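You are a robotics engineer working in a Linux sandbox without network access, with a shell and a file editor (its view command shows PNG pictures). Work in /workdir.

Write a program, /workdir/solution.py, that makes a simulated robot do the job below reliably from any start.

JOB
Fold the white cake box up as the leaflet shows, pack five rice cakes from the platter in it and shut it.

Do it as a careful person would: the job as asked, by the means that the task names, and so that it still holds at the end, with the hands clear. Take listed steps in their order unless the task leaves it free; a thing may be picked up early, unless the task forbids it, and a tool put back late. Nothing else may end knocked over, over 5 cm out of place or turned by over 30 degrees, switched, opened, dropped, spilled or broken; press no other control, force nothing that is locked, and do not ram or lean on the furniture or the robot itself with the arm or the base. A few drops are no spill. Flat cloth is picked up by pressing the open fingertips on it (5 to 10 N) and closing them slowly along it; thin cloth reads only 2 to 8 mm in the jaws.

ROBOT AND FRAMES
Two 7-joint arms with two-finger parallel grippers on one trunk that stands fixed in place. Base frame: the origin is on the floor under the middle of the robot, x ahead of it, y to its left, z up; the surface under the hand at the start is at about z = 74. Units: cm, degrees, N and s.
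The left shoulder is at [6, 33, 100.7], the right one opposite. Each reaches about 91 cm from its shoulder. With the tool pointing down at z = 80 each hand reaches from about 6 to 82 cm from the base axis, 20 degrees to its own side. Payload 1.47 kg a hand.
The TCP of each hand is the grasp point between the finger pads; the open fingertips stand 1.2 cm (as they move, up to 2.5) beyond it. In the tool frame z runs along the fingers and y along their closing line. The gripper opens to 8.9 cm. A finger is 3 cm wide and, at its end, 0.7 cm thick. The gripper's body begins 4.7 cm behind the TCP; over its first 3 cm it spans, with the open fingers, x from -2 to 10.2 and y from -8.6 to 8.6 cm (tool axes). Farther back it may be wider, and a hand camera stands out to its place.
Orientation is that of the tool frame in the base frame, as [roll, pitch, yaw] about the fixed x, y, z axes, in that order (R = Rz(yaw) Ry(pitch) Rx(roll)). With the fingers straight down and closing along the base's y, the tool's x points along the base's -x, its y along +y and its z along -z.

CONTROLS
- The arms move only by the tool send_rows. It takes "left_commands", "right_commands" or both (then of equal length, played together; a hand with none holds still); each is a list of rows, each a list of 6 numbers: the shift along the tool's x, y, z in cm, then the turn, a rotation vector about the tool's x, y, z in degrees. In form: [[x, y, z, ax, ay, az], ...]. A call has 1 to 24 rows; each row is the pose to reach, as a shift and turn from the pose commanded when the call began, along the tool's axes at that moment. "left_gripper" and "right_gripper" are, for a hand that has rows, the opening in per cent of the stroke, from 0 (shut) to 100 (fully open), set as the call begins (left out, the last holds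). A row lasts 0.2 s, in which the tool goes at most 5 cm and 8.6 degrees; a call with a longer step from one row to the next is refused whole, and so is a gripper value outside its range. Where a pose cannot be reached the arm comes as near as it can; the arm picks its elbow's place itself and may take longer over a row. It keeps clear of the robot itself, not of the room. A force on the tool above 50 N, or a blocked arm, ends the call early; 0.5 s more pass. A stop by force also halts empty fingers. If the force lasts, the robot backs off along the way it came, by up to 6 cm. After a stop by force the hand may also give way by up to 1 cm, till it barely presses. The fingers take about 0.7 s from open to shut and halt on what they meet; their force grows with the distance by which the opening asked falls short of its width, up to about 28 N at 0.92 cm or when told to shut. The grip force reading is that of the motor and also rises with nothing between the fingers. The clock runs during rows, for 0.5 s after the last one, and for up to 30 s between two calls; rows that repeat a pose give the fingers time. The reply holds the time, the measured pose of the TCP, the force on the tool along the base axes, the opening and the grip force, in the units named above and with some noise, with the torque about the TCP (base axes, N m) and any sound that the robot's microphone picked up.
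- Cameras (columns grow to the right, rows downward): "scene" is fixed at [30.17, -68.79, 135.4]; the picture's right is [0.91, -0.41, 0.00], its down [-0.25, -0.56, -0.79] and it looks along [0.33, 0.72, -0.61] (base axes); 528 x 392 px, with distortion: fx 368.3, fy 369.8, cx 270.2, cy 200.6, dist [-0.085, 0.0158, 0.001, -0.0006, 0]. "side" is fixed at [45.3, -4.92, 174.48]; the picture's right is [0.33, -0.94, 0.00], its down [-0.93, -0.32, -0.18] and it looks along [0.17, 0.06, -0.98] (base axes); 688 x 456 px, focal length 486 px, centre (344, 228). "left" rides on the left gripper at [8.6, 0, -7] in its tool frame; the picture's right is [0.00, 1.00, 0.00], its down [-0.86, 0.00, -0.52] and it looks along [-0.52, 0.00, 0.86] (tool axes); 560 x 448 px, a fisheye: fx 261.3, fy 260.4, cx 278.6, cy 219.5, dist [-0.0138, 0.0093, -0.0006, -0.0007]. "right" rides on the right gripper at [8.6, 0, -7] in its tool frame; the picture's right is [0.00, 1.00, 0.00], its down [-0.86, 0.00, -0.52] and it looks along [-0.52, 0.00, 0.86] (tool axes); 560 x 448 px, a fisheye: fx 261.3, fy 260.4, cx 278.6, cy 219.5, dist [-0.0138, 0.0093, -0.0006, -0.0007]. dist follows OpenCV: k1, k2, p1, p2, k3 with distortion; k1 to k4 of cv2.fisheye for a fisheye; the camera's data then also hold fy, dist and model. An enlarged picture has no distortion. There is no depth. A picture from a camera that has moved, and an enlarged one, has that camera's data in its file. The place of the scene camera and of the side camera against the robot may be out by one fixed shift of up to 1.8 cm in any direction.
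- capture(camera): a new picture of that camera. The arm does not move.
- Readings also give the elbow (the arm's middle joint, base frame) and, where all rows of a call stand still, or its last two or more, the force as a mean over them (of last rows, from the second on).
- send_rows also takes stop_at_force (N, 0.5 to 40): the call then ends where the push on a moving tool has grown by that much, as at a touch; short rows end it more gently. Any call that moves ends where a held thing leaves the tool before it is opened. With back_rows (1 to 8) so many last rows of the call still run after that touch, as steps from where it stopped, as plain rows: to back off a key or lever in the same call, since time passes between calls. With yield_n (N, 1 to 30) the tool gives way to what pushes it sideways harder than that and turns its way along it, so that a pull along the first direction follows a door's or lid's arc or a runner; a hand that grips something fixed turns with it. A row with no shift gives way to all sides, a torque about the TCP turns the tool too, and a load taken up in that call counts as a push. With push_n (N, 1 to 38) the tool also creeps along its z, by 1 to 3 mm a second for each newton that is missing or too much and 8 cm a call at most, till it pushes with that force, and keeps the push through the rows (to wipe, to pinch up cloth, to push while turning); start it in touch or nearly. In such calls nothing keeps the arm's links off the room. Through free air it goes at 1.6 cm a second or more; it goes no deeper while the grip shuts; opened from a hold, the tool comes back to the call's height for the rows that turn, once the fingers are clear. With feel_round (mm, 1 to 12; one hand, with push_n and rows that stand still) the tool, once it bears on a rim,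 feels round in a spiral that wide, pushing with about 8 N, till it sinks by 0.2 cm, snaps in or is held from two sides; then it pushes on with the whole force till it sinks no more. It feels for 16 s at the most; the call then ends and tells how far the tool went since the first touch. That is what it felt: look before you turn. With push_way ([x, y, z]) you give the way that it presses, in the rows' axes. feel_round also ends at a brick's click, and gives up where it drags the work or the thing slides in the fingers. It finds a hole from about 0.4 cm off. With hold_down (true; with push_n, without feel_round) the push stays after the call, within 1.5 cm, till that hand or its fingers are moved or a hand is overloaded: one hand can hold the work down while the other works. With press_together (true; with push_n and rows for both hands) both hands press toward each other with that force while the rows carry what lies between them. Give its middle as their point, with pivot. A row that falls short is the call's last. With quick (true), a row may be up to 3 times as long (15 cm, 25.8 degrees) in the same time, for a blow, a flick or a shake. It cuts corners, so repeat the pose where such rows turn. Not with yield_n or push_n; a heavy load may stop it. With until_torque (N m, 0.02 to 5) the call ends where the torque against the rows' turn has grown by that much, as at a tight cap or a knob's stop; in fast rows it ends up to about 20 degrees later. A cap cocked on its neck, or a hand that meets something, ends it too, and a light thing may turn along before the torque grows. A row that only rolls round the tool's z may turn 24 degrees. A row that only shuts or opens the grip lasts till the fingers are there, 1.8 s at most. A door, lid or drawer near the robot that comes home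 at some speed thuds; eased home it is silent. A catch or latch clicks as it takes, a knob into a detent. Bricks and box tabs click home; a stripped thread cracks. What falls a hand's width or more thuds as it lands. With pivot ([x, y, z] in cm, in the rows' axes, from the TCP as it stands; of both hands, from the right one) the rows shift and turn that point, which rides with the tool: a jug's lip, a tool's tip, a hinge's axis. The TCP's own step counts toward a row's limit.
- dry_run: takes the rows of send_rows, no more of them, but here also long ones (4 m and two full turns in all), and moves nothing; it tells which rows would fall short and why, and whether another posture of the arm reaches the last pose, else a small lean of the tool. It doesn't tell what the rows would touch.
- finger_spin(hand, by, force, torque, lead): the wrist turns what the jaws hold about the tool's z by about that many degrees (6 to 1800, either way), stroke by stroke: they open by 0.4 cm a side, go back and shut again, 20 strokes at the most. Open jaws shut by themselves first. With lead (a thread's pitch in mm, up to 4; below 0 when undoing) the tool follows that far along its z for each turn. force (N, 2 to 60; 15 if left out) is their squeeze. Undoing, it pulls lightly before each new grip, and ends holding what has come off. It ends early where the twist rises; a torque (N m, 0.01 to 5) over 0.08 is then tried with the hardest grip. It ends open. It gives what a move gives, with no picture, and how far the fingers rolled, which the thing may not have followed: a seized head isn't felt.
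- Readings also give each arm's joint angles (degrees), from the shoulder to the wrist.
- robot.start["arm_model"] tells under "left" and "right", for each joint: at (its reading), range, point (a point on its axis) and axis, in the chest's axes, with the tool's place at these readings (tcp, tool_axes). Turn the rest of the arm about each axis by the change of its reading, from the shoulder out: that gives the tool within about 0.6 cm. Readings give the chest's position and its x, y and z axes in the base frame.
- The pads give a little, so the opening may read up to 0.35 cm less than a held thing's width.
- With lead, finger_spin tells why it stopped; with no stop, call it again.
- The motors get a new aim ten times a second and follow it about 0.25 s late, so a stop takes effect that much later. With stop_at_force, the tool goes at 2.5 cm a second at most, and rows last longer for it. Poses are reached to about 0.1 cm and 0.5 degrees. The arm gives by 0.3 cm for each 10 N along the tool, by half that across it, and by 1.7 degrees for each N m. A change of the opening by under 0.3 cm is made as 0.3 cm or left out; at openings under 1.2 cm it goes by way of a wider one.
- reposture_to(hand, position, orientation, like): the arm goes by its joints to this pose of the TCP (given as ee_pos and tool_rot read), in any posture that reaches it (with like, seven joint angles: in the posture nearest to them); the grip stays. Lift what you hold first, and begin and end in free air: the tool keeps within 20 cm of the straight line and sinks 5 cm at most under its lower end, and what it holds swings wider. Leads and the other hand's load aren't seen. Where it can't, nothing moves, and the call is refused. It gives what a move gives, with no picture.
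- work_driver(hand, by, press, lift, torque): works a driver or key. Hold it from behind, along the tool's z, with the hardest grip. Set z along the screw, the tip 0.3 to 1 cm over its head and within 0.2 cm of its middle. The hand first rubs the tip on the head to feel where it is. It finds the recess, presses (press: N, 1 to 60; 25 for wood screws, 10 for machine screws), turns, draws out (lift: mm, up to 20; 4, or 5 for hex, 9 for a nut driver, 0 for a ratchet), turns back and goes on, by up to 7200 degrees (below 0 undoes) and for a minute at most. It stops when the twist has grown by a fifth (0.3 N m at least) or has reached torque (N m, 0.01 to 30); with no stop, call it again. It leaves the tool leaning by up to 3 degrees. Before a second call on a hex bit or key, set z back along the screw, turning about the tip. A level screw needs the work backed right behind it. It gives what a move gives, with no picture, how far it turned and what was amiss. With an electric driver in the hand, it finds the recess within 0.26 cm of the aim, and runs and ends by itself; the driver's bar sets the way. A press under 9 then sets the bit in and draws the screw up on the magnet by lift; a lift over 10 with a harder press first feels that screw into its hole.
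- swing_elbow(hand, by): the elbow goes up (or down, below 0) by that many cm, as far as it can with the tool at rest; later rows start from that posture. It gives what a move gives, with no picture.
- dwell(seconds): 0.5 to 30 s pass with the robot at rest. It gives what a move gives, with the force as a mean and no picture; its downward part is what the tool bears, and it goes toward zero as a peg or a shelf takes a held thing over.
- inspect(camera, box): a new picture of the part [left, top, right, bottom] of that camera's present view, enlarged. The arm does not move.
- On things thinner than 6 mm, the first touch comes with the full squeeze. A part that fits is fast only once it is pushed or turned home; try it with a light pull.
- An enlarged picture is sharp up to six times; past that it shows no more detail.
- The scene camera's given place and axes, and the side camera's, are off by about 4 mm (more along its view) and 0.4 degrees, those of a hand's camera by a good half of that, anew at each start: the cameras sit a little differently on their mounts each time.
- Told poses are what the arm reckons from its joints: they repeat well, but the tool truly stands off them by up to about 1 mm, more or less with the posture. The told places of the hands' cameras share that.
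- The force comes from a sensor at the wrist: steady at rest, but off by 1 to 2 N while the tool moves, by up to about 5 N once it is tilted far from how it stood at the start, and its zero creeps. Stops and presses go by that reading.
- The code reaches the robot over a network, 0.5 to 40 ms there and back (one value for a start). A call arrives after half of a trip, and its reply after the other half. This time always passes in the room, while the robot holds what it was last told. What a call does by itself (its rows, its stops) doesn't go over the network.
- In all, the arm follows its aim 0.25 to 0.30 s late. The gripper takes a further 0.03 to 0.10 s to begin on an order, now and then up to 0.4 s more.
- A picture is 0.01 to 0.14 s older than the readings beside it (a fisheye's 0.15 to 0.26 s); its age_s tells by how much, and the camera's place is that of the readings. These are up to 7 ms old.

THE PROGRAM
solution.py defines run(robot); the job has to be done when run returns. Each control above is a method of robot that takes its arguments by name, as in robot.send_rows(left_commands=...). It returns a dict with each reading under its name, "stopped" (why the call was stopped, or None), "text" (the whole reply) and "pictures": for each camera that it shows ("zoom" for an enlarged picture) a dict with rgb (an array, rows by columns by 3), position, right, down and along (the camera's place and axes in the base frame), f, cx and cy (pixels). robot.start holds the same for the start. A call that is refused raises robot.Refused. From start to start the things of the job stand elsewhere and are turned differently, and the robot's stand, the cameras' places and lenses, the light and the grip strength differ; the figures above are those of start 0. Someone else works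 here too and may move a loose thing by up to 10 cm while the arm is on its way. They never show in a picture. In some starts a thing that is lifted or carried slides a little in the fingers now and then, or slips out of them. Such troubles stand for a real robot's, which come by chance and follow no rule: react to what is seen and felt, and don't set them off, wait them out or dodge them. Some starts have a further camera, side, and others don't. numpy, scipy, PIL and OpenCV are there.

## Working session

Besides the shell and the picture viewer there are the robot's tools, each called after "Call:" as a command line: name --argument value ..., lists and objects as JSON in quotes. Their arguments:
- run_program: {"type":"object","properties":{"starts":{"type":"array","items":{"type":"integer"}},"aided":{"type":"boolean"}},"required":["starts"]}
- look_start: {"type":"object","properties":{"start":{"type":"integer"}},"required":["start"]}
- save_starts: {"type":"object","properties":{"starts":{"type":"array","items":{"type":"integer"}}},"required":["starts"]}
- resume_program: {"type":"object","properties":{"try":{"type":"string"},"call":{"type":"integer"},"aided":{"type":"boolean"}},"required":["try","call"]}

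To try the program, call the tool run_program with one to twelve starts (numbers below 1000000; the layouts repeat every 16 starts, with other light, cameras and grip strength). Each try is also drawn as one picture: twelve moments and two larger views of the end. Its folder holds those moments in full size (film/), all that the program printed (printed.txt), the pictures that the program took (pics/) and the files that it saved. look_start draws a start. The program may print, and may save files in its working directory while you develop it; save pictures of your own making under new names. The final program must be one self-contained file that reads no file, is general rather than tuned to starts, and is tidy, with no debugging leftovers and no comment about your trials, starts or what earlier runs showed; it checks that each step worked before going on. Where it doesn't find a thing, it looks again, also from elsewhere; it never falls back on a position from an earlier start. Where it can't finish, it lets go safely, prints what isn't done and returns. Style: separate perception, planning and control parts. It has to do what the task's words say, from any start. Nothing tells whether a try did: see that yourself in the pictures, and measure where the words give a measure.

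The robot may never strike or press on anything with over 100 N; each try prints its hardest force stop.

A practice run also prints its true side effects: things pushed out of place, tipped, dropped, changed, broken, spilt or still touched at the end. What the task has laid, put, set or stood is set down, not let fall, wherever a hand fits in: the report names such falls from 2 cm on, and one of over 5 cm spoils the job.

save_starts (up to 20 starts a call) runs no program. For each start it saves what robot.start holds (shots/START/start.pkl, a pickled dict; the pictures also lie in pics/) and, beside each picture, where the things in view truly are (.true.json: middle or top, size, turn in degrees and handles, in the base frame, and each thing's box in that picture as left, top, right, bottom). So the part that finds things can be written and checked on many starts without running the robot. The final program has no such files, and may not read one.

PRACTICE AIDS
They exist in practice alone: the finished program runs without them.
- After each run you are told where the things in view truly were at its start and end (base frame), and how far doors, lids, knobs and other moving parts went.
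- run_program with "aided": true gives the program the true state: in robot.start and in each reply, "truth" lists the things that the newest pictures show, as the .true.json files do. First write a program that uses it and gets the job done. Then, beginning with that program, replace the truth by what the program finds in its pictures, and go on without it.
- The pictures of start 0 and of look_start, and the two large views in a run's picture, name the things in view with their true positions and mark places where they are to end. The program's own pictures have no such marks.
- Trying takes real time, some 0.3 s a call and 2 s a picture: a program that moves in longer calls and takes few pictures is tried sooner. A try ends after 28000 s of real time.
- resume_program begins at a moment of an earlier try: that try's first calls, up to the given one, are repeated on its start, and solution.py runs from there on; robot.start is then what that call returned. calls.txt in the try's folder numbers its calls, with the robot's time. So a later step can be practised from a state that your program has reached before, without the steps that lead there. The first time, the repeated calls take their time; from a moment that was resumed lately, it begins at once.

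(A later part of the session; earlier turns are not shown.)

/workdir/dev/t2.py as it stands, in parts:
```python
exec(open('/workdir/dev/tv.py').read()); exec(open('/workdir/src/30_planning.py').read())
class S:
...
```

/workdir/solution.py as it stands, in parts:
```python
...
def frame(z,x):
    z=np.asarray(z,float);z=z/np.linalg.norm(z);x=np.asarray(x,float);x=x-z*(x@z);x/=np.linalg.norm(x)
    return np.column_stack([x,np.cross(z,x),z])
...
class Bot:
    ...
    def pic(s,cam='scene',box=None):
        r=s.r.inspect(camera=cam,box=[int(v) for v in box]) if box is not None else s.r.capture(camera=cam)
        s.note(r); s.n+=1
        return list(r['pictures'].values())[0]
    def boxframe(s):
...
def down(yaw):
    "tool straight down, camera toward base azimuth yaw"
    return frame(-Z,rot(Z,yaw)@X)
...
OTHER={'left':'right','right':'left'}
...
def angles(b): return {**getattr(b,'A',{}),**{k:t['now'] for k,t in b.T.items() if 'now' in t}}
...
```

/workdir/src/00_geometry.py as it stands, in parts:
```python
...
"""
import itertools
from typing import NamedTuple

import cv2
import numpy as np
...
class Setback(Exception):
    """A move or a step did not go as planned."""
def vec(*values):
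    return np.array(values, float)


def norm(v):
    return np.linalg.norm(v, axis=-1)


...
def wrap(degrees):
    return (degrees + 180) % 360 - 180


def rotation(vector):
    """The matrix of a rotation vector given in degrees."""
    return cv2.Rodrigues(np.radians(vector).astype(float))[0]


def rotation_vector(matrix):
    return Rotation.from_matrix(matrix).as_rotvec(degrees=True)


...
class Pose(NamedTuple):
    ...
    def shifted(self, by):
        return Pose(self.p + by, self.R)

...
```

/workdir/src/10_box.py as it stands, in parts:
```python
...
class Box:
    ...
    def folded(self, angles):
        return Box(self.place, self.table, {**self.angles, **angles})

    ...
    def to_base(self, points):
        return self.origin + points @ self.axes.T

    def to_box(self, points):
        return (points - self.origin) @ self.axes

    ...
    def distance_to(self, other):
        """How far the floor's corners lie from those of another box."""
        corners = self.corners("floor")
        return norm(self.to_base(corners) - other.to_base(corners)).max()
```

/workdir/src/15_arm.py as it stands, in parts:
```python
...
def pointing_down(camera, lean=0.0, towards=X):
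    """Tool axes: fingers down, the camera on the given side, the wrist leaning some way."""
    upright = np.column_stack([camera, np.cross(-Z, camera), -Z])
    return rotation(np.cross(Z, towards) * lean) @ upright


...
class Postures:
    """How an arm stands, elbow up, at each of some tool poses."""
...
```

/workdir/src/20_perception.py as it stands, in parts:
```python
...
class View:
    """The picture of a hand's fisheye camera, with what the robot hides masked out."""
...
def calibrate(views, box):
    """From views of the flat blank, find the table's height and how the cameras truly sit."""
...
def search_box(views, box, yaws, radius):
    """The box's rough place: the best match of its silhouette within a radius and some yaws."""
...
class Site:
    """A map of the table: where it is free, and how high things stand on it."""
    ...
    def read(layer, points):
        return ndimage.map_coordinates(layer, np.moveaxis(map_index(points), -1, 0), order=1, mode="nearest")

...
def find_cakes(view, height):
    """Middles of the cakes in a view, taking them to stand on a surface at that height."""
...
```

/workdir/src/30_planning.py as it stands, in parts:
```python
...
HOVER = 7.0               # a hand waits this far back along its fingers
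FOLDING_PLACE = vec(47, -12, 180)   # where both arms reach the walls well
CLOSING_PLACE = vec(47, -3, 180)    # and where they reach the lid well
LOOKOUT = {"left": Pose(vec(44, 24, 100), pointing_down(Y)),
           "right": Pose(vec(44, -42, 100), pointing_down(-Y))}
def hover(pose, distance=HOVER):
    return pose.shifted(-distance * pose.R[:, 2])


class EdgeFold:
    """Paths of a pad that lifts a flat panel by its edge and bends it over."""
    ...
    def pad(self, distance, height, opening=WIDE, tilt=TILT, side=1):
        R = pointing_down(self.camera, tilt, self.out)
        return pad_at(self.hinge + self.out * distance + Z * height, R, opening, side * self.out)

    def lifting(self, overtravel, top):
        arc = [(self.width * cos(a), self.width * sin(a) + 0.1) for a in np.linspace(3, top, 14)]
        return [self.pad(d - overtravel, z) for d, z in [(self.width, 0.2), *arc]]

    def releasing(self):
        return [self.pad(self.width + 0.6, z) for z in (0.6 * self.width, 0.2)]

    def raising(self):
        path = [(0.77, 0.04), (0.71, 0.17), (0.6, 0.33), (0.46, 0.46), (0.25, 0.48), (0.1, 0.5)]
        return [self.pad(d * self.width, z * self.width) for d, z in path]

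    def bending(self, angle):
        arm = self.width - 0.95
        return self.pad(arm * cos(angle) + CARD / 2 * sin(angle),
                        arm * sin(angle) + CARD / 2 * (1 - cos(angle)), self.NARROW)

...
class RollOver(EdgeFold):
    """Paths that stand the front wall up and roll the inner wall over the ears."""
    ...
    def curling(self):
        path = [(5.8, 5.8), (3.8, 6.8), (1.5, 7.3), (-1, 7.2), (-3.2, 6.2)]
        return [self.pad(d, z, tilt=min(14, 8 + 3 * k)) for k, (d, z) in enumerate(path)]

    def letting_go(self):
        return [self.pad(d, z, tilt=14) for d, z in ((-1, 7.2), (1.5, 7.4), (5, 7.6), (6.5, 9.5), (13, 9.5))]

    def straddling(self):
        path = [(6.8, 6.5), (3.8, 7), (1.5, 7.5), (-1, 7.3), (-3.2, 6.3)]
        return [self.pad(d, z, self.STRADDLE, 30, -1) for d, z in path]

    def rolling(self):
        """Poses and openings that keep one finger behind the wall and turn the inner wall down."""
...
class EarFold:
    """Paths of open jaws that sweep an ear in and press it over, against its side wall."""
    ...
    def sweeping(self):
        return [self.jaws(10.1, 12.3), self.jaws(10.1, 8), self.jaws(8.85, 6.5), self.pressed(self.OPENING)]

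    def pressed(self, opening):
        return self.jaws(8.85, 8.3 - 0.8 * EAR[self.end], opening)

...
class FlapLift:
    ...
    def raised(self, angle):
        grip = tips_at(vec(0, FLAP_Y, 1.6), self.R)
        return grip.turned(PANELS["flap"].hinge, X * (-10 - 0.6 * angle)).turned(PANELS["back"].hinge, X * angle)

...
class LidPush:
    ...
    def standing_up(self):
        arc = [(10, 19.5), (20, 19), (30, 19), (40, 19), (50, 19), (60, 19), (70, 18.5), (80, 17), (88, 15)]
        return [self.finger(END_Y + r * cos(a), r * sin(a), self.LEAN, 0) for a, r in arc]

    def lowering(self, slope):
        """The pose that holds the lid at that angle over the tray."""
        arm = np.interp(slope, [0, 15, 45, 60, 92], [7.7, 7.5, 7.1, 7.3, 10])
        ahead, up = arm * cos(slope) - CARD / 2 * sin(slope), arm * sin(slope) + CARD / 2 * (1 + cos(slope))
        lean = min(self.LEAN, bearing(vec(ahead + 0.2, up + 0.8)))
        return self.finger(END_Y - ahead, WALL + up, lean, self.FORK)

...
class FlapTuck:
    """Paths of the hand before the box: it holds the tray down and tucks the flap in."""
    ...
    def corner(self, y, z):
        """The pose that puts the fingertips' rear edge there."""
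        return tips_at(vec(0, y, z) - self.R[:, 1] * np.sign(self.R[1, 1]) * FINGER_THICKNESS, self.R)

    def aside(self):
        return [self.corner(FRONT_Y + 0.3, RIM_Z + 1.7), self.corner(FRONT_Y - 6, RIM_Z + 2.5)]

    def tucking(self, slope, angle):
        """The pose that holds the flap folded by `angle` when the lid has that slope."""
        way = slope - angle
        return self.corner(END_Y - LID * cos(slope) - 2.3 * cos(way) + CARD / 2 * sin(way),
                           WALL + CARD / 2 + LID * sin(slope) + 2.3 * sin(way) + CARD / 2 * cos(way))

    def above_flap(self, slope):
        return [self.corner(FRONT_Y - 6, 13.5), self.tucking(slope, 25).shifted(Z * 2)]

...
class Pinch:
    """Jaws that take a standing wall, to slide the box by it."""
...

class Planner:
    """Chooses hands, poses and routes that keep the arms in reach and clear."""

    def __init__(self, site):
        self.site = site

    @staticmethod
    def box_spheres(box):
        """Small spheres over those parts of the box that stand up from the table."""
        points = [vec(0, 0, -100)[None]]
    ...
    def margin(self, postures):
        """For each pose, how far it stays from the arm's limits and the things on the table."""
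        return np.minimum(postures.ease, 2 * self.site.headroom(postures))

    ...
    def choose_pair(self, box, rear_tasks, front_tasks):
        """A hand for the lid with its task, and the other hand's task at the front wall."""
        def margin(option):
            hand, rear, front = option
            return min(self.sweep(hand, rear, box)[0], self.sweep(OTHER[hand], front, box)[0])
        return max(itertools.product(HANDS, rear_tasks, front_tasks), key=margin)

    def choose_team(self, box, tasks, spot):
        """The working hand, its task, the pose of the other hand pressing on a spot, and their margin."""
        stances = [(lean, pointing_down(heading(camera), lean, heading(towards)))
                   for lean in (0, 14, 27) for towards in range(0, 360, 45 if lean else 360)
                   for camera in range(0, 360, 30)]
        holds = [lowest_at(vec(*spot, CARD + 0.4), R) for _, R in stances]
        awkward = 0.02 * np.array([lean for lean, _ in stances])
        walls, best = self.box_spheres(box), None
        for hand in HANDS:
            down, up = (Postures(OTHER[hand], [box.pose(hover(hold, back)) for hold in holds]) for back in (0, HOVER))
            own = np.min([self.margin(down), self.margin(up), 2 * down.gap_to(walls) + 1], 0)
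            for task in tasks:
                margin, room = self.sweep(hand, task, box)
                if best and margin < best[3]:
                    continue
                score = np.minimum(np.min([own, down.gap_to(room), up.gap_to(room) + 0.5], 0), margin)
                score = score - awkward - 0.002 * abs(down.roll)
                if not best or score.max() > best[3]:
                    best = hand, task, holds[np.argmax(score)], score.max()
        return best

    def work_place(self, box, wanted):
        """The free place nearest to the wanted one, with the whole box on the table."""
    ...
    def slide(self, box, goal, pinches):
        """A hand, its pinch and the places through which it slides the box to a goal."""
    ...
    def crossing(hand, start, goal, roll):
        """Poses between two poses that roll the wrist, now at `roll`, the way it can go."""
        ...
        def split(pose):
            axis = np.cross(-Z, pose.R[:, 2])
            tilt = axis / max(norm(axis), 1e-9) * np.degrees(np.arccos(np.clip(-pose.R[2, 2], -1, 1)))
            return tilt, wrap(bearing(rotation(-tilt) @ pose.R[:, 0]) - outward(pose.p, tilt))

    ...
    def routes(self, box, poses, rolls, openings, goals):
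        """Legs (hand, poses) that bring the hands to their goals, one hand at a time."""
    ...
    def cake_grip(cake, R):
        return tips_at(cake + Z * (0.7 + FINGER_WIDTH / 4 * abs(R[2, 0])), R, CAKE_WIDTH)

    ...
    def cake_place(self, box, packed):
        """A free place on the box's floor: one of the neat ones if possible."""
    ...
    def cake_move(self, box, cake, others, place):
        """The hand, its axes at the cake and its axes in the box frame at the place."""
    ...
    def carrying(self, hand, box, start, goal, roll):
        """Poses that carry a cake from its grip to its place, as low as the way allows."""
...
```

```bash
cd /workdir; cat > src/40_arms.py <<'E'
# ======================================================================================
# Control of the arms
# ======================================================================================

MAX_ROWS = 24


class Arms:
    """Sends the hands along paths of poses and keeps the robot's latest readings."""

    def __init__(self, robot):
        self.robot, self.readings = robot, dict(robot.start)
        self.aim = {hand: self.pose(hand) for hand in HANDS}
        self.clicks = 0
        self.carrier = None   # the hand that holds a cake

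    def call(self, control, **arguments):
        try:
            reply = getattr(self.robot, control)(**arguments)
        except self.robot.Refused as refusal:
            raise Setback(f"{control} was refused: {refusal}") from refusal
        self.readings.update(reply)
        self.clicks += sum(line.count("click") for line in reply["text"].splitlines() if "heard" in line)
        return reply

    def pose(self, hand):
        turn = Rotation.from_euler("xyz", self.readings[f"{hand}_tool_rot"], degrees=True)
        return Pose(vec(*self.readings[f"{hand}_ee_pos"]), turn.as_matrix())

    def force(self, hand):
        return vec(*self.readings[f"{hand}_wrist_force"])

    def opening(self, hand):
        return self.readings[f"{hand}_gripper_width"]

    def squeeze(self, hand):
        return self.readings[f"{hand}_grasp_force"]

    def roll(self, hand):
        return self.readings[f"{hand}_joint angles"][6] * (1 if hand == "left" else -1)

    def posture(self, hand):
        return Postures(hand, [self.pose(hand)], self.opening(hand))

    def spheres(self):
        return np.vstack([self.posture(hand).spheres[0] for hand in HANDS])

    def rows(self, paths, step, turn):
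        """Paths of equal length cut into rows, each with a pose for every moving hand."""
        rows, last = [], self.aim
        for poses in zip(*paths.values()):
            goal = dict(zip(paths, poses))
            shifts = {hand: goal[hand].p - last[hand].p for hand in paths}
            turns = {hand: rotation_vector(goal[hand].R @ last[hand].R.T) for hand in paths}
            count = 1 + int(max(max(norm(shifts[hand]) / step, norm(turns[hand]) / turn) for hand in paths))
            for share in np.arange(1, count + 1) / count:
                rows.append({hand: Pose(last[hand].p + share * shifts[hand],
                                        rotation(share * turns[hand]) @ last[hand].R) for hand in paths})
            last = goal
        return rows

    def send(self, rows, openings, options):
        arguments = {f"{hand}_gripper": float(np.clip(100 * width / STROKE, 0, 100)) for hand, width in openings.items()}
        for hand in rows[0]:
            p, R = self.aim[hand]
            arguments[f"{hand}_commands"] = [
                [*((row[hand].p - p) @ R).tolist(), *rotation_vector(R.T @ row[hand].R).tolist()] for row in rows]
        return self.call("send_rows", **arguments, **options)

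    def move(self, paths, step=3.0, turn=7.0, openings=None, **options):
        """Play the hands' paths together.  Gives False if a touch ended them early."""
        rows, openings, restarts = self.rows(paths, step, turn), openings or {}, 0
        while rows:
            batch, rows = rows[:MAX_ROWS], rows[MAX_ROWS:]
            reply = self.send(batch, openings, options)
            stopped, short = reply["stopped"], "out of reach" in reply["text"]
            self.aim.update({hand: self.pose(hand) for hand in paths} if stopped or short else batch[-1])
            if stopped and "left the tool" in stopped and restarts < 4:
                if self.carrier in paths and self.squeeze(self.carrier) < LEAST_SQUEEZE:
                    raise Setback("the cake slipped")
                done = int(re.search(r"row (\d+)|$", stopped).group(1) or 1) - 1
                rows, restarts = batch[min(done, len(batch) - 1):] + rows, restarts + 1
            elif stopped and "as much as was asked" in stopped:
                return False
            elif stopped:
                raise Setback(stopped)
            elif short and any(self.misses(hand, batch[-1][hand]) for hand in paths):
                raise Setback("a pose is out of reach")
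            else:
                openings = {}
            if rows and (stopped or short):
                rows = self.rows({hand: [row[hand] for row in rows] for hand in paths}, step + 0.1, turn + 0.1)
        return True

    def misses(self, hand, goal):
        pose = self.pose(hand)
        return norm(pose.p - goal.p) > 1.0 or norm(rotation_vector(pose.R @ goal.R.T)) > 4

    def grip(self, hand, opening):
        self.move({hand: [self.aim[hand]] * 3}, openings={hand: opening})

    def travel(self, hand, poses, opening=None):
        """Go through free air with the elbow up, and come to rest."""
        elbow, wanted = vec(*self.readings[f"{hand}_elbow"]), self.posture(hand).elbow[0]
        if norm(wanted - elbow) > 2.5 and wanted[2] - elbow[2] > 0.3:
            self.call("swing_elbow", hand=hand, by=float(max(1.0, wanted[2] - elbow[2])))
            self.aim[hand] = self.pose(hand)
        self.move({hand: poses + poses[-1:]}, 4.0, 8.3, {} if opening is None else {hand: opening})
        self.aim[hand] = self.pose(hand)

    def press(self, hand, force):
        """Press straight down, and keep pressing until this hand is moved again."""
        pose = self.aim[hand]
        self.move({hand: [pose] * 5}, push_n=force, hold_down=True, push_way=(-Z @ pose.R).tolist())

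    def withdraw(self, hand, distance=HOVER):
        """Rise a little, then draw back along the fingers."""
        risen = self.aim[hand].shifted(Z * 1.5)
        self.move({hand: [risen] + [hover(risen, distance - 1.5)] * 2})
        self.aim[hand] = self.pose(hand)

    def wait(self, seconds):
        self.call("dwell", seconds=seconds)
E
cat > src/50_job.py <<'E'
# ======================================================================================
# Control of the job
# ======================================================================================

CREASE_TIME = 9           # seconds for which a crease is held bent, so that it sets
LEAST_SQUEEZE = 0.8       # grip force that shows a cake between the fingers
CAKE_SQUEEZE = 2.8        # enough to carry a cake, and far from denting it
TRIES = 4


class Job:
    """The steps of the job, and the looks and moves that they share."""

    def __init__(self, robot):
        self.arms = Arms(robot)
        self.mounts = dict.fromkeys(HANDS, np.zeros(6))
        self.box = self.planner = None
        self.unsure = set()   # creases whose angle isn't known
        self.packed = []      # places of the packed cakes, in the box frame

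    # ---- looking

    def view(self, hand):
        picture = self.arms.call("capture", camera=hand)["pictures"][hand]
        return View(hand, picture, self.arms.spheres(), self.mounts[hand])

    def locate(self, hands=HANDS):
        """Find the box anew; gives the views and how far it lies from where it was thought to be."""
        views, before = [self.view(hand) for hand in hands], self.box
        rough = search_box(views, before, before.place[2] + np.arange(-48, 49, 4), 14)
        box, count, share = max((fit_box(views, guess, self.unsure) for guess in (before, rough)), key=lambda fit: fit[1])
        if count < 20 or share < 0.4:
            raise Setback("the box isn't seen")
        self.box = box
        return views, box.distance_to(before)

    def confirm(self, tolerance=1.5):
        if self.locate()[1] > tolerance:
            raise Setback("the box has moved")

    def survey(self):
        start = self.arms.robot.start["pictures"]
        views = [View(hand, start[hand], self.arms.spheres(), self.mounts[hand]) for hand in HANDS]
        for poses in (OVERLOOK, LOOKOUT):
            for hand in reversed(HANDS):
                self.arms.travel(hand, Planner.crossing(hand, self.arms.aim[hand], poses[hand], self.arms.roll(hand)))
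            views += [self.view(hand) for hand in HANDS]
        box = search_box(views, Box((50, -10, 0), NOMINAL_TABLE), range(0, 360, 3), 50)
        self.box, self.mounts = calibrate(views, fit_box(views, box, reaches=(2, 1))[0])
        self.planner = Planner(Site(views, self.box))

    # ---- moving

    def go_to(self, goals, openings=None):
        """Bring hands through free air to poses in the base frame."""
        arms, openings = self.arms, openings or {}
        widths = {hand: max(arms.opening(hand), openings.get(hand, 0)) for hand in HANDS}
        goals = {hand: goal for hand, goal in goals.items() if hand in openings or arms.misses(hand, goal)}
        if goals:
            gap, legs = self.planner.routes(self.box, arms.aim, {hand: arms.roll(hand) for hand in HANDS}, widths, goals)
            for hand, poses in legs:
                arms.travel(hand, poses, openings.get(hand))

    def approach(self, starts, openings):
        """Hover over poses in the box frame, any other hand out of the way, and look again."""
        self.go_to({**LOOKOUT, **{hand: self.box.pose(hover(pose)) for hand, pose in starts.items()}}, openings)
        self.confirm()

    def follow(self, hand, poses, step, opening=None, **options):
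        """Move a hand through poses in the box frame."""
        openings = {} if opening is None else {hand: opening}
        return self.arms.move({hand: [self.box.pose(pose) for pose in poses]}, step, openings=openings, **options)

    def feel(self, hand, poses, limit=12, step=0.5):
        """The same, slowly, on a way that should be free."""
        if not self.follow(hand, poses, step, stop_at_force=limit):
            raise Setback("a finger met something on its way")

    def descend(self, hand, pose):
        self.follow(hand, [hover(pose)], 3)
        self.feel(hand, [pose])

    def engage(self, team, force):
        """Hold the box down with one hand and bring the other to the start of its task."""
        helper = OTHER[team.hand]
        self.approach({team.hand: team.task.start, helper: team.hold}, {team.hand: team.task.opening, helper: 0})
        self.descend(helper, team.hold)
        self.arms.press(helper, force)
        self.confirm()
        self.descend(team.hand, team.task.start)

    def disengage(self, hands, angles):
        for hand in hands:
            self.arms.withdraw(hand)
        self.box = self.box.folded(angles)
        self.unsure -= set(angles)
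        self.locate()

    def bring_to(self, wanted):
        """Slide the box, by a wall that stands, to where the next step is in reach."""
        for _ in range(TRIES):
            goal = self.planner.work_place(self.box, wanted)
            if self.box.distance_to(self.box.at(goal)) < 3:
                return
            walls = [name for name in (("side", 1), ("side", -1), "front") if self.box.angles[name] > 70]
            pinches = [Pinch(name, flip) for name in walls for flip in (1, -1)]
            hand, pinch, places = self.planner.slide(self.box, goal, pinches)
            self.approach({hand: pinch.start}, {hand: pinch.opening})
            self.descend(hand, pinch.start)
            self.follow(hand, [pinch.grip] * 3, 1, opening=0)
            self.arms.move({hand: [self.box.at(place).pose(pinch.grip) for place in places]}, 1.5, 4)
            self.box = self.box.at(places[-1])
            self.arms.grip(hand, pinch.opening)
            self.disengage([hand], {})
        raise Setback("the box doesn't stay where it is put")

    # ---- folding

    def lift_edge(self, hand, fold, push, top):
        """Seat a fingertip on the table, press its pad against a panel's edge and lift the edge."""
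        free, out = self.arms.force(hand), self.box.axes @ fold.out
        self.unsure.add(fold.name)
        for height in np.arange(-0.1, -0.55, -0.1):
            self.follow(hand, [fold.pad(fold.width + 0.7, height)], 0.3)
            if (self.arms.force(hand) - free)[2] > 2:
                break
        overtravel, lack = 1.2, 0
        for _ in range(3):
            overtravel += min(0.8, lack / 10)
            self.follow(hand, [fold.pad(fold.width - overtravel, height)], 0.4)
            lack = push - (self.arms.force(hand) - free) @ out
            if lack < 2:
                break
        self.follow(hand, fold.lifting(overtravel, top), 0.45)

    def fold_by_edge(self, team, peak, rest):
        hand, fold = team.hand, team.task
        self.engage(team, 30)
        self.lift_edge(hand, fold, 15, 44)
        self.follow(hand, fold.releasing(), 0.8)
        self.confirm()
        self.feel(hand, fold.raising(), 10)
        self.follow(hand, [fold.bending(angle) for angle in np.linspace(80, peak, 10)], 0.5, fold.NARROW)
        self.arms.wait(CREASE_TIME)
        self.follow(hand, [fold.bending(angle) for angle in np.linspace(peak, rest - 20, 6)], 1)
        self.disengage(HANDS, {fold.name: rest})

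    def edge_team(self, name, width, spot):
        return self.planner.choose_team(self.box, [EdgeFold(name, width, flip) for flip in (1, -1)], spot)

    def fold_side(self):
        flat = [side for side in (1, -1) if self.box.angles["side", side] < 70]
        if len(flat) < 2:
            self.bring_to(FOLDING_PLACE)
        teams = [self.edge_team(("side", side), WALL, (-5 * side, 0)) for side in flat]
        self.fold_by_edge(max(teams, key=lambda team: team.margin), 143, 81)

    def fold_ear(self, side, end):
        self.bring_to(FOLDING_PLACE)
        team = self.planner.choose_team(self.box, [EarFold(side, end, flip) for flip in (1, -1)], (0, -5.5 * end))
        hand, fold = team.hand, team.task
        self.engage(team, 20)
        self.unsure.add(("ear", side, end))
        self.follow(hand, fold.sweeping(), 0.9)
        self.follow(hand, [fold.pressed(fold.pressing)] * 2, 0.9, fold.pressing)
        self.arms.wait(CREASE_TIME)
        self.disengage(HANDS, {("ear", side, end): 88})

    def roll_front(self):
        self.bring_to(FOLDING_PLACE)
        team = self.planner.choose_team(self.box, [RollOver(flip) for flip in (1, -1)], (0, 5.5))
        hand, roll = team.hand, team.task
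        self.engage(team, 30)
        self.lift_edge(hand, roll, 11, 36)
        self.follow(hand, roll.curling(), 0.6)
        self.arms.wait(6)
        self.follow(hand, roll.letting_go(), 1.2)
        self.follow(hand, roll.straddling()[:1], 2, roll.STRADDLE)
        self.follow(hand, roll.straddling(), 0.7)
        for pose, opening in roll.rolling():
            self.follow(hand, [pose], 0.4, opening, turn=3)
        for height in (0.9, 2.2):
            self.follow(hand, [roll.pinch(height, 3)], 0.4, 3)
            self.follow(hand, [roll.pinch(height, 1)] * 4, 0.5, 0)
            self.arms.grip(hand, 3)
        self.disengage(HANDS, {"front": 90, "top": 82, "inner": 98, ("side", 1): 89, ("side", -1): 89})

    def fold_wing(self, side):
        self.bring_to(CLOSING_PLACE)
        self.fold_by_edge(self.edge_team(("wing", side), TUCK, (-4.5 * side, 22)), 160, 92)

    def fold_flap(self):
        self.bring_to(CLOSING_PLACE)
        self.fold_by_edge(self.edge_team("flap", TUCK, (0, 16.5)), 116, 64)

    def lid_team(self, task):
        self.bring_to(CLOSING_PLACE)
        hand, rear, front = self.planner.choose_pair(self.box, [task(1), task(-1)], [FlapTuck(1), FlapTuck(-1)])
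        self.engage(Team(hand, rear, front.start, 0), 15)
        self.unsure.add("back")
        return hand, rear, front

    def lift_lid(self):
        hand, lift, _ = self.lid_team(FlapLift)
        self.follow(hand, [lift.raised(0)] * 3, 0.5, 0)
        self.follow(hand, [lift.raised(angle) for angle in range(5, 56, 5)], 1.2)
        self.arms.wait(6)
        self.follow(hand, [lift.raised(angle) for angle in range(50, 29, -5)], 1.2)
        self.arms.grip(hand, 3)
        self.disengage(HANDS, {"back": 17})

    def raise_lid(self):
        hand, push, _ = self.lid_team(LidPush)
        self.follow(hand, push.standing_up(), 1.5)
        self.arms.wait(6)
        self.follow(hand, push.standing_up()[:1:-1], 1.5)
        self.disengage(HANDS, {"back": 52})

    def shut_lid(self):
        hand, push, tuck = self.lid_team(LidPush)
        helper = OTHER[hand]
        self.follow(hand, push.standing_up(), 1.5)
        self.follow(hand, [push.lowering(slope) for slope in (92, 80, 70, 60, 45)], 1, push.FORK)
        self.follow(helper, tuck.aside(), 2)
        self.arms.aim[helper] = self.arms.pose(helper)
        self.follow(hand, [push.lowering(slope) for slope in (40, 35, 30, 25, 22)], 0.5)
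        self.follow(helper, tuck.above_flap(22), 2)
        self.follow(helper, [tuck.tucking(22, angle) for angle in (30, 55, 70, 85, 103)], 0.5)
        slopes = (20, 18, 16, 14, 12.5)
        if not self.arms.move({hand: [self.box.pose(push.lowering(slope)) for slope in slopes],
                               helper: [self.box.pose(tuck.tucking(slope, 103)) for slope in slopes]}, stop_at_force=15):
            raise Setback("the lid is caught")
        self.follow(helper, [tuck.corner(FRONT_Y - 1.2, RIM_Z + 1.5), tuck.aside()[-1]], 0.5)
        self.feel(hand, [push.lowering(slope) for slope in (9, 6, 3, 0, -2)], 20, 0.4)
        self.arms.wait(10)
        self.disengage(HANDS, {"back": 90, "lid": 90, "flap": 90, ("wing", 1): 90, ("wing", -1): 90})

    # ---- packing

    def pack_cake(self):
        arms = self.arms
        self.go_to(LOOKOUT)
        views, _ = self.locate()
        level = self.box.table + PLATTER_HEIGHT
        cakes = [cake for cake in find_cakes(views[0], level) if np.any(abs(self.box.to_box(cake)[:2]) > 9)]
        if not cakes:
            raise Setback("no cake is seen")
        cake = min(cakes, key=lambda cake: cake[0])
        others = [other for other in cakes if other is not cake]
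        place = self.planner.cake_place(self.box, [self.box.to_base(point) for point in self.packed])
        hand, taking, placing = self.planner.cake_move(self.box, cake, others, place)
        self.go_to({hand: hover(self.planner.cake_grip(cake, taking))}, {hand: 6.5})
        seen = min(find_cakes(self.view(hand), level), key=lambda seen: norm(seen - cake), default=None)
        if seen is None or norm(seen - cake) > 2:
            raise Setback("the cake has moved")
        grip = self.planner.cake_grip(seen, taking)
        arms.move({hand: [hover(grip)]})
        if not arms.move({hand: [grip]}, 0.5, stop_at_force=5):
            raise Setback("a finger met something beside the cake")
        for opening in (4.3, 3.95, 3.62, 3.3):
            arms.grip(hand, opening)
            if opening < 3.7 and arms.squeeze(hand) > CAKE_SQUEEZE:
                break
        goal = self.box.pose(self.planner.cake_grip(vec(*place, CARD), placing))
        arms.carrier = hand
        way = self.planner.carrying(hand, self.box, grip, goal, arms.roll(hand))
        arms.move({hand: way[:1]}, 1)
        arms.move({hand: way + way[-1:]}, 2.5)
        self.confirm()
        self.feel(hand, [self.planner.cake_grip(vec(*place, CARD), placing)], 6)
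        arms.carrier = None
        arms.grip(hand, 5)
        arms.withdraw(hand, 9)
        self.packed.append(vec(*place, CARD))

    def rest(self):
        self.go_to(LOOKOUT)
        self.locate()


def plan_steps(job):
    steps = [("find the box", job.survey)] + [("fold up a side wall", job.fold_side)] * 2
    steps += [("fold in an ear", partial(job.fold_ear, side, end)) for end in (-1, 1) for side in (1, -1)]
    steps += [("roll the front wall over the ears", job.roll_front)]
    steps += [("fold in a wing", partial(job.fold_wing, side)) for side in (1, -1)]
    steps += [("fold in the flap", job.fold_flap), ("lift the lid", job.lift_lid), ("raise the lid", job.raise_lid)]
    steps += [("pack a cake", job.pack_cake)] * CAKES
    return steps + [("shut the lid", job.shut_lid), ("rest", job.rest)]
E
python3 - <<'E'
import re
p='/workdir/src/00_geometry.py'; s=open(p).read()
s=s.replace("import itertools\n","import itertools\nimport re\nfrom functools import partial\n"); open(p,'w').write(s)
p='/workdir/src/30_planning.py'; s=open(p).read()
s=s.replace("vec(47, -12, 180)","vec(47, -12, 165)").replace("vec(47, -3, 180) ","vec(47, -3, 165) ")
s=s.replace('''LOOKOUT = {"left"''','''OVERLOOK = {"left": Pose(vec(52, 22, 104), pointing_down(X)),
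            "right": Pose(vec(52, -20, 104), pointing_down(X))}
LOOKOUT = {"left"''')
s=s.replace('''class Planner:
''','''class Team(NamedTuple):
    """One hand works while the other holds the box down."""
    hand: str
    task: object
    hold: Pose
    margin: float


class Planner:
''')
s=s.replace('''"""The working hand, its task, the pose of the other hand pressing on a spot, and their margin."""''','''"""The best team for one of some tasks, with the other hand pressing on a spot."""''')
s=s.replace("margin < best[3]","margin < best.margin").replace("score.max() > best[3]","score.max() > best.margin").replace("best = hand, task, holds[np.argmax(score)], score.max()","best = Team(hand, task, holds[np.argmax(score)], score.max())")
open(p,'w').write(s)
E
cat > dev/dbg.py <<'E'


# ---------------------------------------------------------------- development harness
import pickle, time, base64, zlib, traceback
np.set_printoptions(suppress=True, linewidth=200, precision=2)
DBG = dict(n=0, T={}, fresh={}, looks=[], log=open('log.txt', 'w'), cakes=[])
SD = {1: 'right', -1: 'left'}
TN = {'front': 'front wall', 'top': 'wall top', 'inner': 'inner wall', 'back': 'back wall', 'lid': 'lid', 'flap': 'lid flap'}
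for s_ in SD:
    TN['side', s_] = SD[s_] + ' side'; TN['wing', s_] = SD[s_] + ' lid wing'
    TN['ear', s_, 1] = SD[s_] + ' back ear'; TN['ear', s_, -1] = SD[s_] + ' front ear'
def log(*a): print(f"[{DBG['n']}]", *a, file=DBG['log'], flush=True)
def note(r):
    if r.get('truth'):
        for t in r['truth']:
            k = t['name'].replace('white cake box', '').strip() or 'box'; DBG['T'][k] = t; DBG['fresh'][k] = DBG['n']
        c = [t['centre'] for t in r['truth'] if t['name'] == 'rice cake']
        if c: DBG['cakes'] = c
def tang(): return {k: DBG['T'][v]['now'] for k, v in TN.items() if 'now' in DBG['T'].get(v, {})}
def short(k): return k if isinstance(k, str) else k[0][0] + ''.join('+-'[x < 0] for x in k[1:])
def angs(a): return ' '.join(f"{short(k)}={v:.0f}" for k, v in a.items() if abs(v) > 2)
_call = Arms.call
def call(self, control, **kw):
    try: r = _call(self, control, **kw)
    except Setback as e: log('REFUSED', e); raise
    DBG['n'] += 1; note(r)
    ex = [l for l in r['text'].split('\n') if not l.startswith(('clock', 'left_', 'right_', 'chest', 'truth')) and 'joints allow' not in l and 'so far' not in l]
    if control in ('send_rows', 'dwell'):
        hs = [h for h in HANDS if h + '_commands' in kw or control == 'dwell']; B = JOB.box
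        f = sys._getframe(1); st = []
        while f: st.append(f.f_code.co_name); f = f.f_back
        log('   ', '<'.join([x for x in st if x not in ('send', 'move', 'run', '<module>', 'follow', 'call', 'attempt')][:2]), *[f"{h[0]} p{B.to_box(self.pose(h).p) if B else ''} F{(self.force(h) @ B.axes).round(1) if B else ''} w{self.opening(h)}/{self.squeeze(h)}" for h in hs], '!! ' + ' | '.join(ex)[:200] if ex else '')
    return r
Arms.call = call
_view = View.__init__
def view_init(self, hand, picture, spheres, mount):
    _view(self, hand, picture, spheres, mount)
    B = JOB.box
    DBG['looks'].append(dict(n=DBG['n'], hand=hand, pic={k: v for k, v in picture.items() if k != 'rgb'}, spheres=spheres, mount=mount, step=DBG.get('step'),
        place=B and B.place, table=B and B.table, angles=B and dict(B.angles), unsure=set(JOB.unsure), tbox=DBG['T'].get('box'), tang=tang(), cakes=DBG['cakes'], platter=DBG['T'].get('platter')))
View.__init__ = view_init
def err():
    t = DBG['T'].get('box'); B = JOB.box
    return '' if not t or not B else f"err {np.r_[B.place[:2] - t['centre'][:2], wrap(B.place[2] - t['yaw'])].round(1)} true {t['centre']} {t['yaw']} tilt {t['tilt']}"
_fit = fit_box
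def fit_box(*a, **k):
    r = _fit(*a, **k); DBG.setdefault('fits', []).append((int(r[1]), round(float(r[2]), 2))); return r
def wrapm(cls, name, after):
    old = getattr(cls, name)
    def new(self, *a, **k):
        r = old(self, *a, **k); after(self, r, *a, **k); return r
    setattr(cls, name, new)
wrapm(Job, 'locate', lambda s, r, *a, **k: log('  look moved %.2f' % r[1], DBG.pop('fits', ''), s.box.place, err(), angs(tang())))
wrapm(Planner, 'choose_team', lambda s, r, *a: log('  team', r.hand, getattr(r.task, 'name', ''), '%.1f' % r.margin))
wrapm(Planner, 'routes', lambda s, r, *a: log('  route gap %.1f' % r[0], [(h, len(p)) for h, p in r[1]]))
import sys
def state(job): return dict(mounts=job.mounts, box=job.box and (job.box.place, job.box.table, job.box.angles), unsure=job.unsure, packed=job.packed, clicks=job.arms.clicks, aim={h: tuple(p) for h, p in job.arms.aim.items()}, site=job.planner and job.planner.site.__dict__)
def run(robot):
    global JOB
    job = JOB = Job(robot); note(robot.start); first = 0
    if RESUME:
        s = pickle.loads(zlib.decompress(base64.b64decode(RESUME))); first = s['step']; DBG['n'] = s['n']
        job.mounts, job.unsure, job.packed, job.arms.clicks = s['mounts'], s['unsure'], s['packed'], s['clicks']; job.box = Box(*s['box'])
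        site = Site.__new__(Site); site.__dict__.update(s['site']); job.planner = Planner(site)
    steps = plan_steps(job); t0 = time.time(); states = {}
    try:
        for i, (name, step) in list(enumerate(steps))[first:LAST]:
            DBG['step'] = i; states[i] = pickle.dumps(dict(state(job), step=i, n=DBG['n'])); log('=== step', i, name)
            if 'attempt' in globals() and RETRY:
                if not attempt(job, step): print('FAILED', i, name); break
            else: step()
            log('=== done', i, err(), angs(tang()), 'clicks', job.arms.clicks)
        else: states[i + 1] = pickle.dumps(dict(state(job), step=i + 1, n=DBG['n']))
    except Exception as e:
        print('step', i, name, 'call', DBG['n'], repr(e)[:200]); log(traceback.format_exc())
    print('calls', DBG['n'], 'real %.0f s' % (time.time() - t0), 'clicks', job.arms.clicks, angs(tang()))
    pickle.dump(DBG['looks'], open('looks.pkl', 'wb')); open('states.z', 'wb').write(zlib.compress(pickle.dumps(states)))
E
cat > dev/build.py <<'E'
"""build.py [final] [resume=RUN:STEP] [last=N] [retry=0] [extra=file]"""
import sys,glob,pickle,zlib,base64
a=dict((x.split('=')+[1])[:2] for x in sys.argv[1:])
s='\n\n'.join(open(f).read().rstrip('\n')+'\n' for f in sorted(glob.glob('/workdir/src/*.py')))
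if 'final' not in a:
    R=''
    if 'resume' in a:
        r,st=a['resume'].split(':'); d=glob.glob(f'/workdir/runs/{r}*')[0]
        b=pickle.loads(zlib.decompress(open(d+'/states.z','rb').read()))[int(st)]; R=base64.b64encode(zlib.compress(b)).decode()
        print('resume',d.split('/')[-1],'call',pickle.loads(b)['n'])
    s+=f"\nRESUME={R!r}\nLAST={a.get('last',99)}\nRETRY={a.get('retry',1)}\n"+open('/workdir/dev/dbg.py').read()
    if 'extra' in a: s+=open(a['extra']).read()
compile(s,'solution.py','exec'); open('/workdir/solution.py','w').write(s)
E
python3 dev/build.py; grep -h "as much" runs/0*/printed.txt | head -3; grep -rh "stopped in" runs/0*/printed.txt | sed 's/.*stopped in row [0-9]*//' | cut -c1-110| sort | uniq -c | sort -rn | head
```

```text
  ! stopped in row 11 (right hand): the force on the tool changed by as much as was asked; the commanded pose now lies on the row's line, as far along as the tool got
  ! stopped in row 8 (right hand): the force on the tool changed by as much as was asked; the commanded pose now lies on the row's line, as far along as the tool got
  ! stopped in row 7 (right hand): the force on the tool changed by as much as was asked; the commanded pose now lies on the row's line, as far along as the tool got
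      7  (left hand): the held thing left the tool; the commanded pose is now the measured one
      5  (right hand): the force on the tool changed by as much as was asked; the commanded pose now lies on the row's
      3  (left hand): the arm was blocked (forearm on something outside); the commanded pose is now the measured one
      2  (right hand): the held thing left the tool; the commanded pose is now the measured one
      2  (right hand): the force on the tool passed its limit at 57 N (the readings are from after the stop); the comm
      1  (right hand): touch
      1  (right hand): the force on the tool passed its limit at 52 N (the readings are from after the stop); the comm
      1  (left hand): the force on the tool changed by as much as was asked; the commanded pose now lies on the row's 
```

Call:
run_program --starts '[7]' --aided true

```text
start 7: the program ran to its end; ended at 62 s after 33 calls; force stops 0; side effects: cake box is still touched; cake box right side is still touched; picture: runs/042_start7/film.png
truly, at the start (base frame, cm): white cake box middle [56.7, -8.0, 74.1], turned -169.0 degrees; rice cake middle [51.6, 15.8, 76.1], turned -143.0 degrees; white cake box inside top [56.7, -8.1, 74.3], turned -169.0 degrees; rice cake middle [47.1, 22.6, 76.1], turned 150.0 degrees; rice cake middle [52.2, 28.9, 76.1], turned 83.0 degrees; rice cake middle [59.8, 26.1, 76.1], turned 16.0 degrees; rice cake middle [59.4, 18.0, 76.1], turned -76.0 degrees; platter middle [54.0, 22.3, 74.5], turned -164.0 degrees; white cake box right side middle [45.8, -10.0, 74.1], turned to -0.0 degrees (shut 90.0, open 0.0); white cake box right front ear middle [43.8, 0.6, 74.1], turned to -0.0 degrees (shut 90.0, open 0.0); white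 cake box inner wall middle [53.7, 7.8, 74.1], turned to -0.0 degrees (shut 90.0, open 0.0); white cake box right back ear middle [47.8, -20.3, 74.1], turned to 0.0 degrees (shut 90.0, open 0.0); white cake box wall top middle [54.2, 5.1, 74.1], turned to -0.0 degrees (shut 90.0, open 0.0); white cake box front wall middle [54.7, 2.4, 74.1], turned to -0.0 degrees (shut 90.0, open 0.0); white cake box back wall middle [58.6, -18.4, 74.1], turned to -0.0 degrees (shut 90.0, open 0.0); white cake box right lid wing middle [50.7, -30.4, 74.1], turned to 0.0 degrees (shut 90.0, open 0.0)
truly, at the end (base frame, cm): white cake box middle [57.7, -8.3, 74.1], turned -170.0 degrees; rice cake middle [51.6, 15.8, 76.1], turned -143.0 degrees; white cake box inside top [57.7, -8.5, 74.3], turned -170.0 degrees; rice cake middle [47.1, 22.6, 76.1], turned 150.0 degrees; rice cake middle [52.2, 28.9, 76.1], turned 83.0 degrees; rice cake middle [59.8, 26.1, 76.1], turned 16.0 degrees; rice cake middle [59.4, 18.0, 76.1], turned -76.0 degrees; white cake box right side middle [46.9, -10.2, 74.9], turned to 17.1 degrees (shut 90.0, open 0.0); white cake box left side middle [68.6, -6.3, 74.2], turned to 0.1 degrees (shut 90.0, open 0.0); white cake box right back ear middle [48.8, -20.6, 74.9], turned to 0.1 degrees (shut 90.0, open 0.0); white cake box right front ear middle [45.0, 0.4, 74.9], turned to 0.0 degrees (shut 90.0, open 0.0); white cake box front wall middle [55.8, 2.1, 74.2], turned to 0.1 degrees (shut 90.0, open 0.0); white cake box back wall middle [59.5, -18.7, 74.1], turned to 0.1 degrees (shut 90.0, open 0.0); white cake box left back ear middle [70.4, -16.7, 74.2], turned to 0.1 degrees (shut 90.0, open 0.0); white cake box left front ear middle [66.7, 4.2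, 74.2], turned to 0.0 degrees (shut 90.0, open 0.0); white cake box wall top middle [55.3, 4.8, 74.2], turned to -0.0 degrees (shut 90.0, open 0.0)
truly, parts that move: white cake box right side turns from 90 (shut) to 0 (open) degrees: -0 at the start, -0 to 45.8 on the way, 17.1 at the end; white cake box right front ear turns from 90 (shut) to 0 (open) degrees: -0 at the start, -0 to -0 on the way, 0 at the end; white cake box inner wall turns from 90 (shut) to 0 (open) degrees: -0 at the start, -0 to -0 on the way, -0 at the end; white cake box right back ear turns from 90 (shut) to 0 (open) degrees: 0 at the start, 0 to 0.1 on the way, 0.1 at the end; white cake box wall top turns from 90 (shut) to 0 (open) degrees: -0 at the start, -0 to -0 on the way, -0 at the end; white cake box front wall turns from 90 (shut) to 0 (open) degrees: -0 at the start, -0 to 0.1 on the way, 0.1 at the end; white cake box back wall turns from 90 (shut) to 0 (open) degrees: -0 at the start, -0 to 0.1 on the way, 0.1 at the end; white cake box right lid wing turns from 90 (shut) to 0 (open) degrees: 0 at the start, 0 to 0 on the way, 0 at the end
step 1 fold up a side wall call 33 Setback('a finger met something on its way')
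calls 33 real 34 s clicks 0 s+=17
```

```bash
cd /workdir; cut -c1-220 runs/042*/log.txt | head -60; ls runs/042*/pics | head -30
```

```text
[0] === step 0 find the box
[1]     travel<survey r p F w8.88/0.0 
[3]     travel<survey l p F w8.88/0.1 
[4]     travel<survey l p F w8.88/0.0 
[7]     travel<survey r p F w8.88/0.0 
[8]     travel<survey l p F w8.88/0.0 
[10] === done 0 err [-0.  -0.2 -0.5] true [56.7, -8.0, 74.1] -169.0 tilt 0  clicks 0
[10] === step 1 fold up a side wall
[10]   team right ('side', 1) 1.0
[10]   team right ('side', -1) 0.3
[10]   route gap 9.4 [('left', 13), ('right', 21)]
[12]     travel<go_to l p[-6.67 -2.66  9.57] F[-0.3  0.1 -0.4] w0.0/19.8 
[13]     travel<go_to r p[14.85 13.26 16.77] F[-0.2  0.   0.1] w6.01/0.1 
[14]     travel<go_to r p[11.99 -0.07 10.16] F[0. 0. 0.] w6.01/0.1 
[16]   look moved 0.16 [(718, 0.59), (317, 0.88), (320, 0.89)] [ 56.8   -8.23 190.58] err [ 0.1 -0.2 -0.4] true [56.7, -8.0, 74.1] -169.0 tilt 0 
[17]     descend<engage l p[-6.69 -2.53  9.79] F[-0.3 -0.1 -0.3] w0.0/19.0 
[18]     feel<descend l p[-4.44 -0.28  3.55] F[-0.6  0.  -0.1] w0.0/19.4 
[19]     press<engage l p[-4.73 -0.01  2.79] F[ 7.4 -7.8 25.7] w0.0/19.0 
[21]   look moved 0.35 [(222, 0.84), (222, 0.84)] [ 57.07  -8.33 190.24] err [ 0.1 -0.1  0.2] true [57.0, -8.2, 74.1] -170.0 tilt 0 
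[22]     descend<engage r p[12.05  0.   10.11] F[-0.1 -0.1  0.2] w6.01/0.0 
[23]     feel<descend r p[11.54  0.02  3.11] F[-0.2  0.   0.1] w6.01/0.0 
[24]     lift_edge<fold_by_edge r p[11.41 -0.01  2.19] F[-0.3  0.2  0.1] w6.01/0.1 
[25]     lift_edge<fold_by_edge r p[11.35  0.03  2.16] F[ 0.5 -0.6  1.7] w6.01/0.7 
[26]     lift_edge<fold_by_edge r p[11.32  0.03  2.14] F[ 1.2 -0.4  3.7] w6.04/1.5 
[27]     lift_edge<fold_by_edge r p[10.09  0.03  2.03] F[11.9  0.8  9.6] w6.28/7.8 
[28]     lift_edge<fold_by_edge r p[9.85 0.02 2.02] F[14.3  0.4  9.5] w6.32/8.9 
[29]     lift_edge<fold_by_edge r p[8.33 0.09 5.5 ] F[9.3 0.9 3.3] w6.2/4.9 
[30]     fold_by_edge<fold_side r p[11.28  0.06  2.43] F[-0.  -0.1 -0.1] w6.01/0.0 
[32]   look moved 0.69 [(138, 0.86), (53, 0.29)] [ 57.72  -8.54 190.23] err [ 0.  -0.2  0.2] true [57.7, -8.3, 74.1] -170.0 tilt 0 s+=18
[33]     feel<fold_by_edge r p[10.23  0.    2.25] F[2.6 0.7 0.8] w6.04/1.0 !! stopped in row 7 (right hand): the force on the tool changed by as much as was asked; the commanded pose now lies on the row's line, as far al
[33] Traceback (most recent call last):
  File "solution.py", line 1481, in run
    else: step()
          ~~~~^^
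  File "solution.py", line 1274, in fold_side
    self.fold_by_edge(max(teams, key=lambda team: team.margin), 143, 81)
    ~~~~~~~~~~~~~~~~~^^^^^^^^^^^^^^^^^^^^^^^^^^^^^^^^^^^^^^^^^^^^^^^^^^^
  File "solution.py", line 1260, in fold_by_edge
    self.feel(hand, fold.raising(), 10)
    ~~~~~~~~~^^^^^^^^^^^^^^^^^^^^^^^^^^
  File "solution.py", line 1195, in feel
    raise Setback("a finger met something on its way")
<run_path>.Setback: a finger met something on its way

000_left.json
000_left.png
000_right.json
000_right.png
000_scene.json
000_scene.png
000_side.json
000_side.png
007_left.json
007_left.png
008_right.json
008_right.png
012_left.json
012_left.png
013_right.json
013_right.png
020_left.json
020_left.png
021_right.json
021_right.png
027_left.json
027_left.png
028_right.json
028_right.png
041_left.json
041_left.png
042_right.json
042_right.png
```

```bash
cd /workdir; head -14 runs/042*/calls.txt; tail -3 runs/042*/calls.txt; sed -i 's/self.feel(hand, fold.raising(), 10)/self.follow(hand, fold.raising(), 0.45)/' src/50_job.py; python3 dev/build.py
```

```text
1 5.5 s send_rows
2 6.8 s swing_elbow
3 12.1 s send_rows
4 12.9 s send_rows
5 12.9 s capture
6 12.9 s capture
7 17.3 s send_rows
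8 20.7 s send_rows
9 20.7 s capture
10 20.8 s capture
11 23.1 s swing_elbow
12 26.4 s send_rows
13 31.7 s send_rows
14 36.1 s send_rows
31 59.3 s capture
32 59.4 s capture
33 61.6 s send_rows
```

Call:
run_program --starts '[7]' --aided true

```text
start 7: the program ran to its end; ended at 148 s after 77 calls; force stops 0; side effects: cake box is still touched; picture: runs/043_start7/film.png
truly, at the start (base frame, cm): white cake box middle [56.7, -8.0, 74.1], turned -169.0 degrees; rice cake middle [51.6, 15.8, 76.1], turned -143.0 degrees; white cake box inside top [56.7, -8.1, 74.3], turned -169.0 degrees; rice cake middle [47.1, 22.6, 76.1], turned 150.0 degrees; rice cake middle [52.2, 28.9, 76.1], turned 83.0 degrees; rice cake middle [59.8, 26.1, 76.1], turned 16.0 degrees; rice cake middle [59.4, 18.0, 76.1], turned -76.0 degrees; platter middle [54.0, 22.3, 74.5], turned -164.0 degrees; white cake box right side middle [45.8, -10.0, 74.1], turned to -0.0 degrees (shut 90.0, open 0.0); white cake box right front ear middle [43.8, 0.6, 74.1], turned to -0.0 degrees (shut 90.0, open 0.0); white cake box inner wall middle [53.7, 7.8, 74.1], turned to -0.0 degrees (shut 90.0, open 0.0); white cake box right back ear middle [47.8, -20.3, 74.1], turned to 0.0 degrees (shut 90.0, open 0.0); white cake box wall top middle [54.2, 5.1, 74.1], turned to -0.0 degrees (shut 90.0, open 0.0); white cake box front wall middle [54.7, 2.4, 74.1], turned to -0.0 degrees (shut 90.0, open 0.0); white cake box back wall middle [58.6, -18.4, 74.1], turned to -0.0 degrees (shut 90.0, open 0.0); white cake box right lid wing middle [50.7, -30.4, 74.1], turned to 0.0 degrees (shut 90.0, open 0.0)
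truly, at the end (base frame, cm): white cake box middle [47.0, -12.2, 74.1], turned 165.0 degrees; rice cake middle [51.6, 15.8, 76.1], turned -143.0 degrees; white cake box inside top [47.0, -12.3, 74.3], turned 165.0 degrees; rice cake middle [47.1, 22.6, 76.1], turned 150.0 degrees; rice cake middle [52.2, 28.9, 76.1], turned 83.0 degrees; rice cake middle [59.8, 26.1, 76.1], turned 16.0 degrees; rice cake middle [59.4, 18.0, 76.1], turned -76.0 degrees; white cake box left side middle [57.5, -15.0, 75.1], turned to 22.0 degrees (shut 90.0, open 0.0); white cake box right side middle [38.3, -9.8, 76.5], turned to 80.6 degrees (shut 90.0, open 0.0); white cake box left front ear middle [60.3, -4.6, 75.1], turned to 0.1 degrees (shut 90.0, open 0.0); white cake box left back ear middle [54.8, -25.2, 75.1], turned to 0.3 degrees (shut 90.0, open 0.0); white cake box right back ear middle [35.5, -20.0, 76.5], turned to -1.0 degrees (shut 90.0, open 0.0); white cake box right front ear middle [41.0, 0.6, 76.5], turned to -1.0 degrees (shut 90.0, open 0.0); white cake box back wall middle [44.2, -22.4, 74.1], turned to 0.1 degrees (shut 90.0, open 0.0); white cake box front wall middle [49.8, -2.0, 74.2], turned to 0.1 degrees (shut 90.0, open 0.0); white cake box wall top middle [50.5, 0.7, 74.2], turned to -0.0 degrees (shut 90.0, open 0.0)
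truly, parts that move: white cake box right side turns from 90 (shut) to 0 (open) degrees: -0 at the start, -0 to 136.4 on the way, 80.6 at the end; white cake box right front ear turns from 90 (shut) to 0 (open) degrees: -0 at the start, -3.9 to -0 on the way, -1 at the end; white cake box inner wall turns from 90 (shut) to 0 (open) degrees: -0 at the start, -0 to -0 on the way, -0 at the end; white cake box right back ear turns from 90 (shut) to 0 (open) degrees: 0 at the start, -3.9 to 0.1 on the way, -1 at the end; white cake box wall top turns from 90 (shut) to 0 (open) degrees: -0 at the start, -0 to -0 on the way, -0 at the end; white cake box front wall turns from 90 (shut) to 0 (open) degrees: -0 at the start, -0 to 0.1 on the way, 0.1 at the end; white cake box back wall turns from 90 (shut) to 0 (open) degrees: -0 at the start, -0.2 to 0.1 on the way, 0.1 at the end; white cake box right lid wing turns from 90 (shut) to 0 (open) degrees: 0 at the start, 0 to 0 on the way, 0 at the end
step 2 fold up a side wall call 77 Setback("the box isn't seen")
calls 77 real 84 s clicks 0 s+=81 s-=22
```

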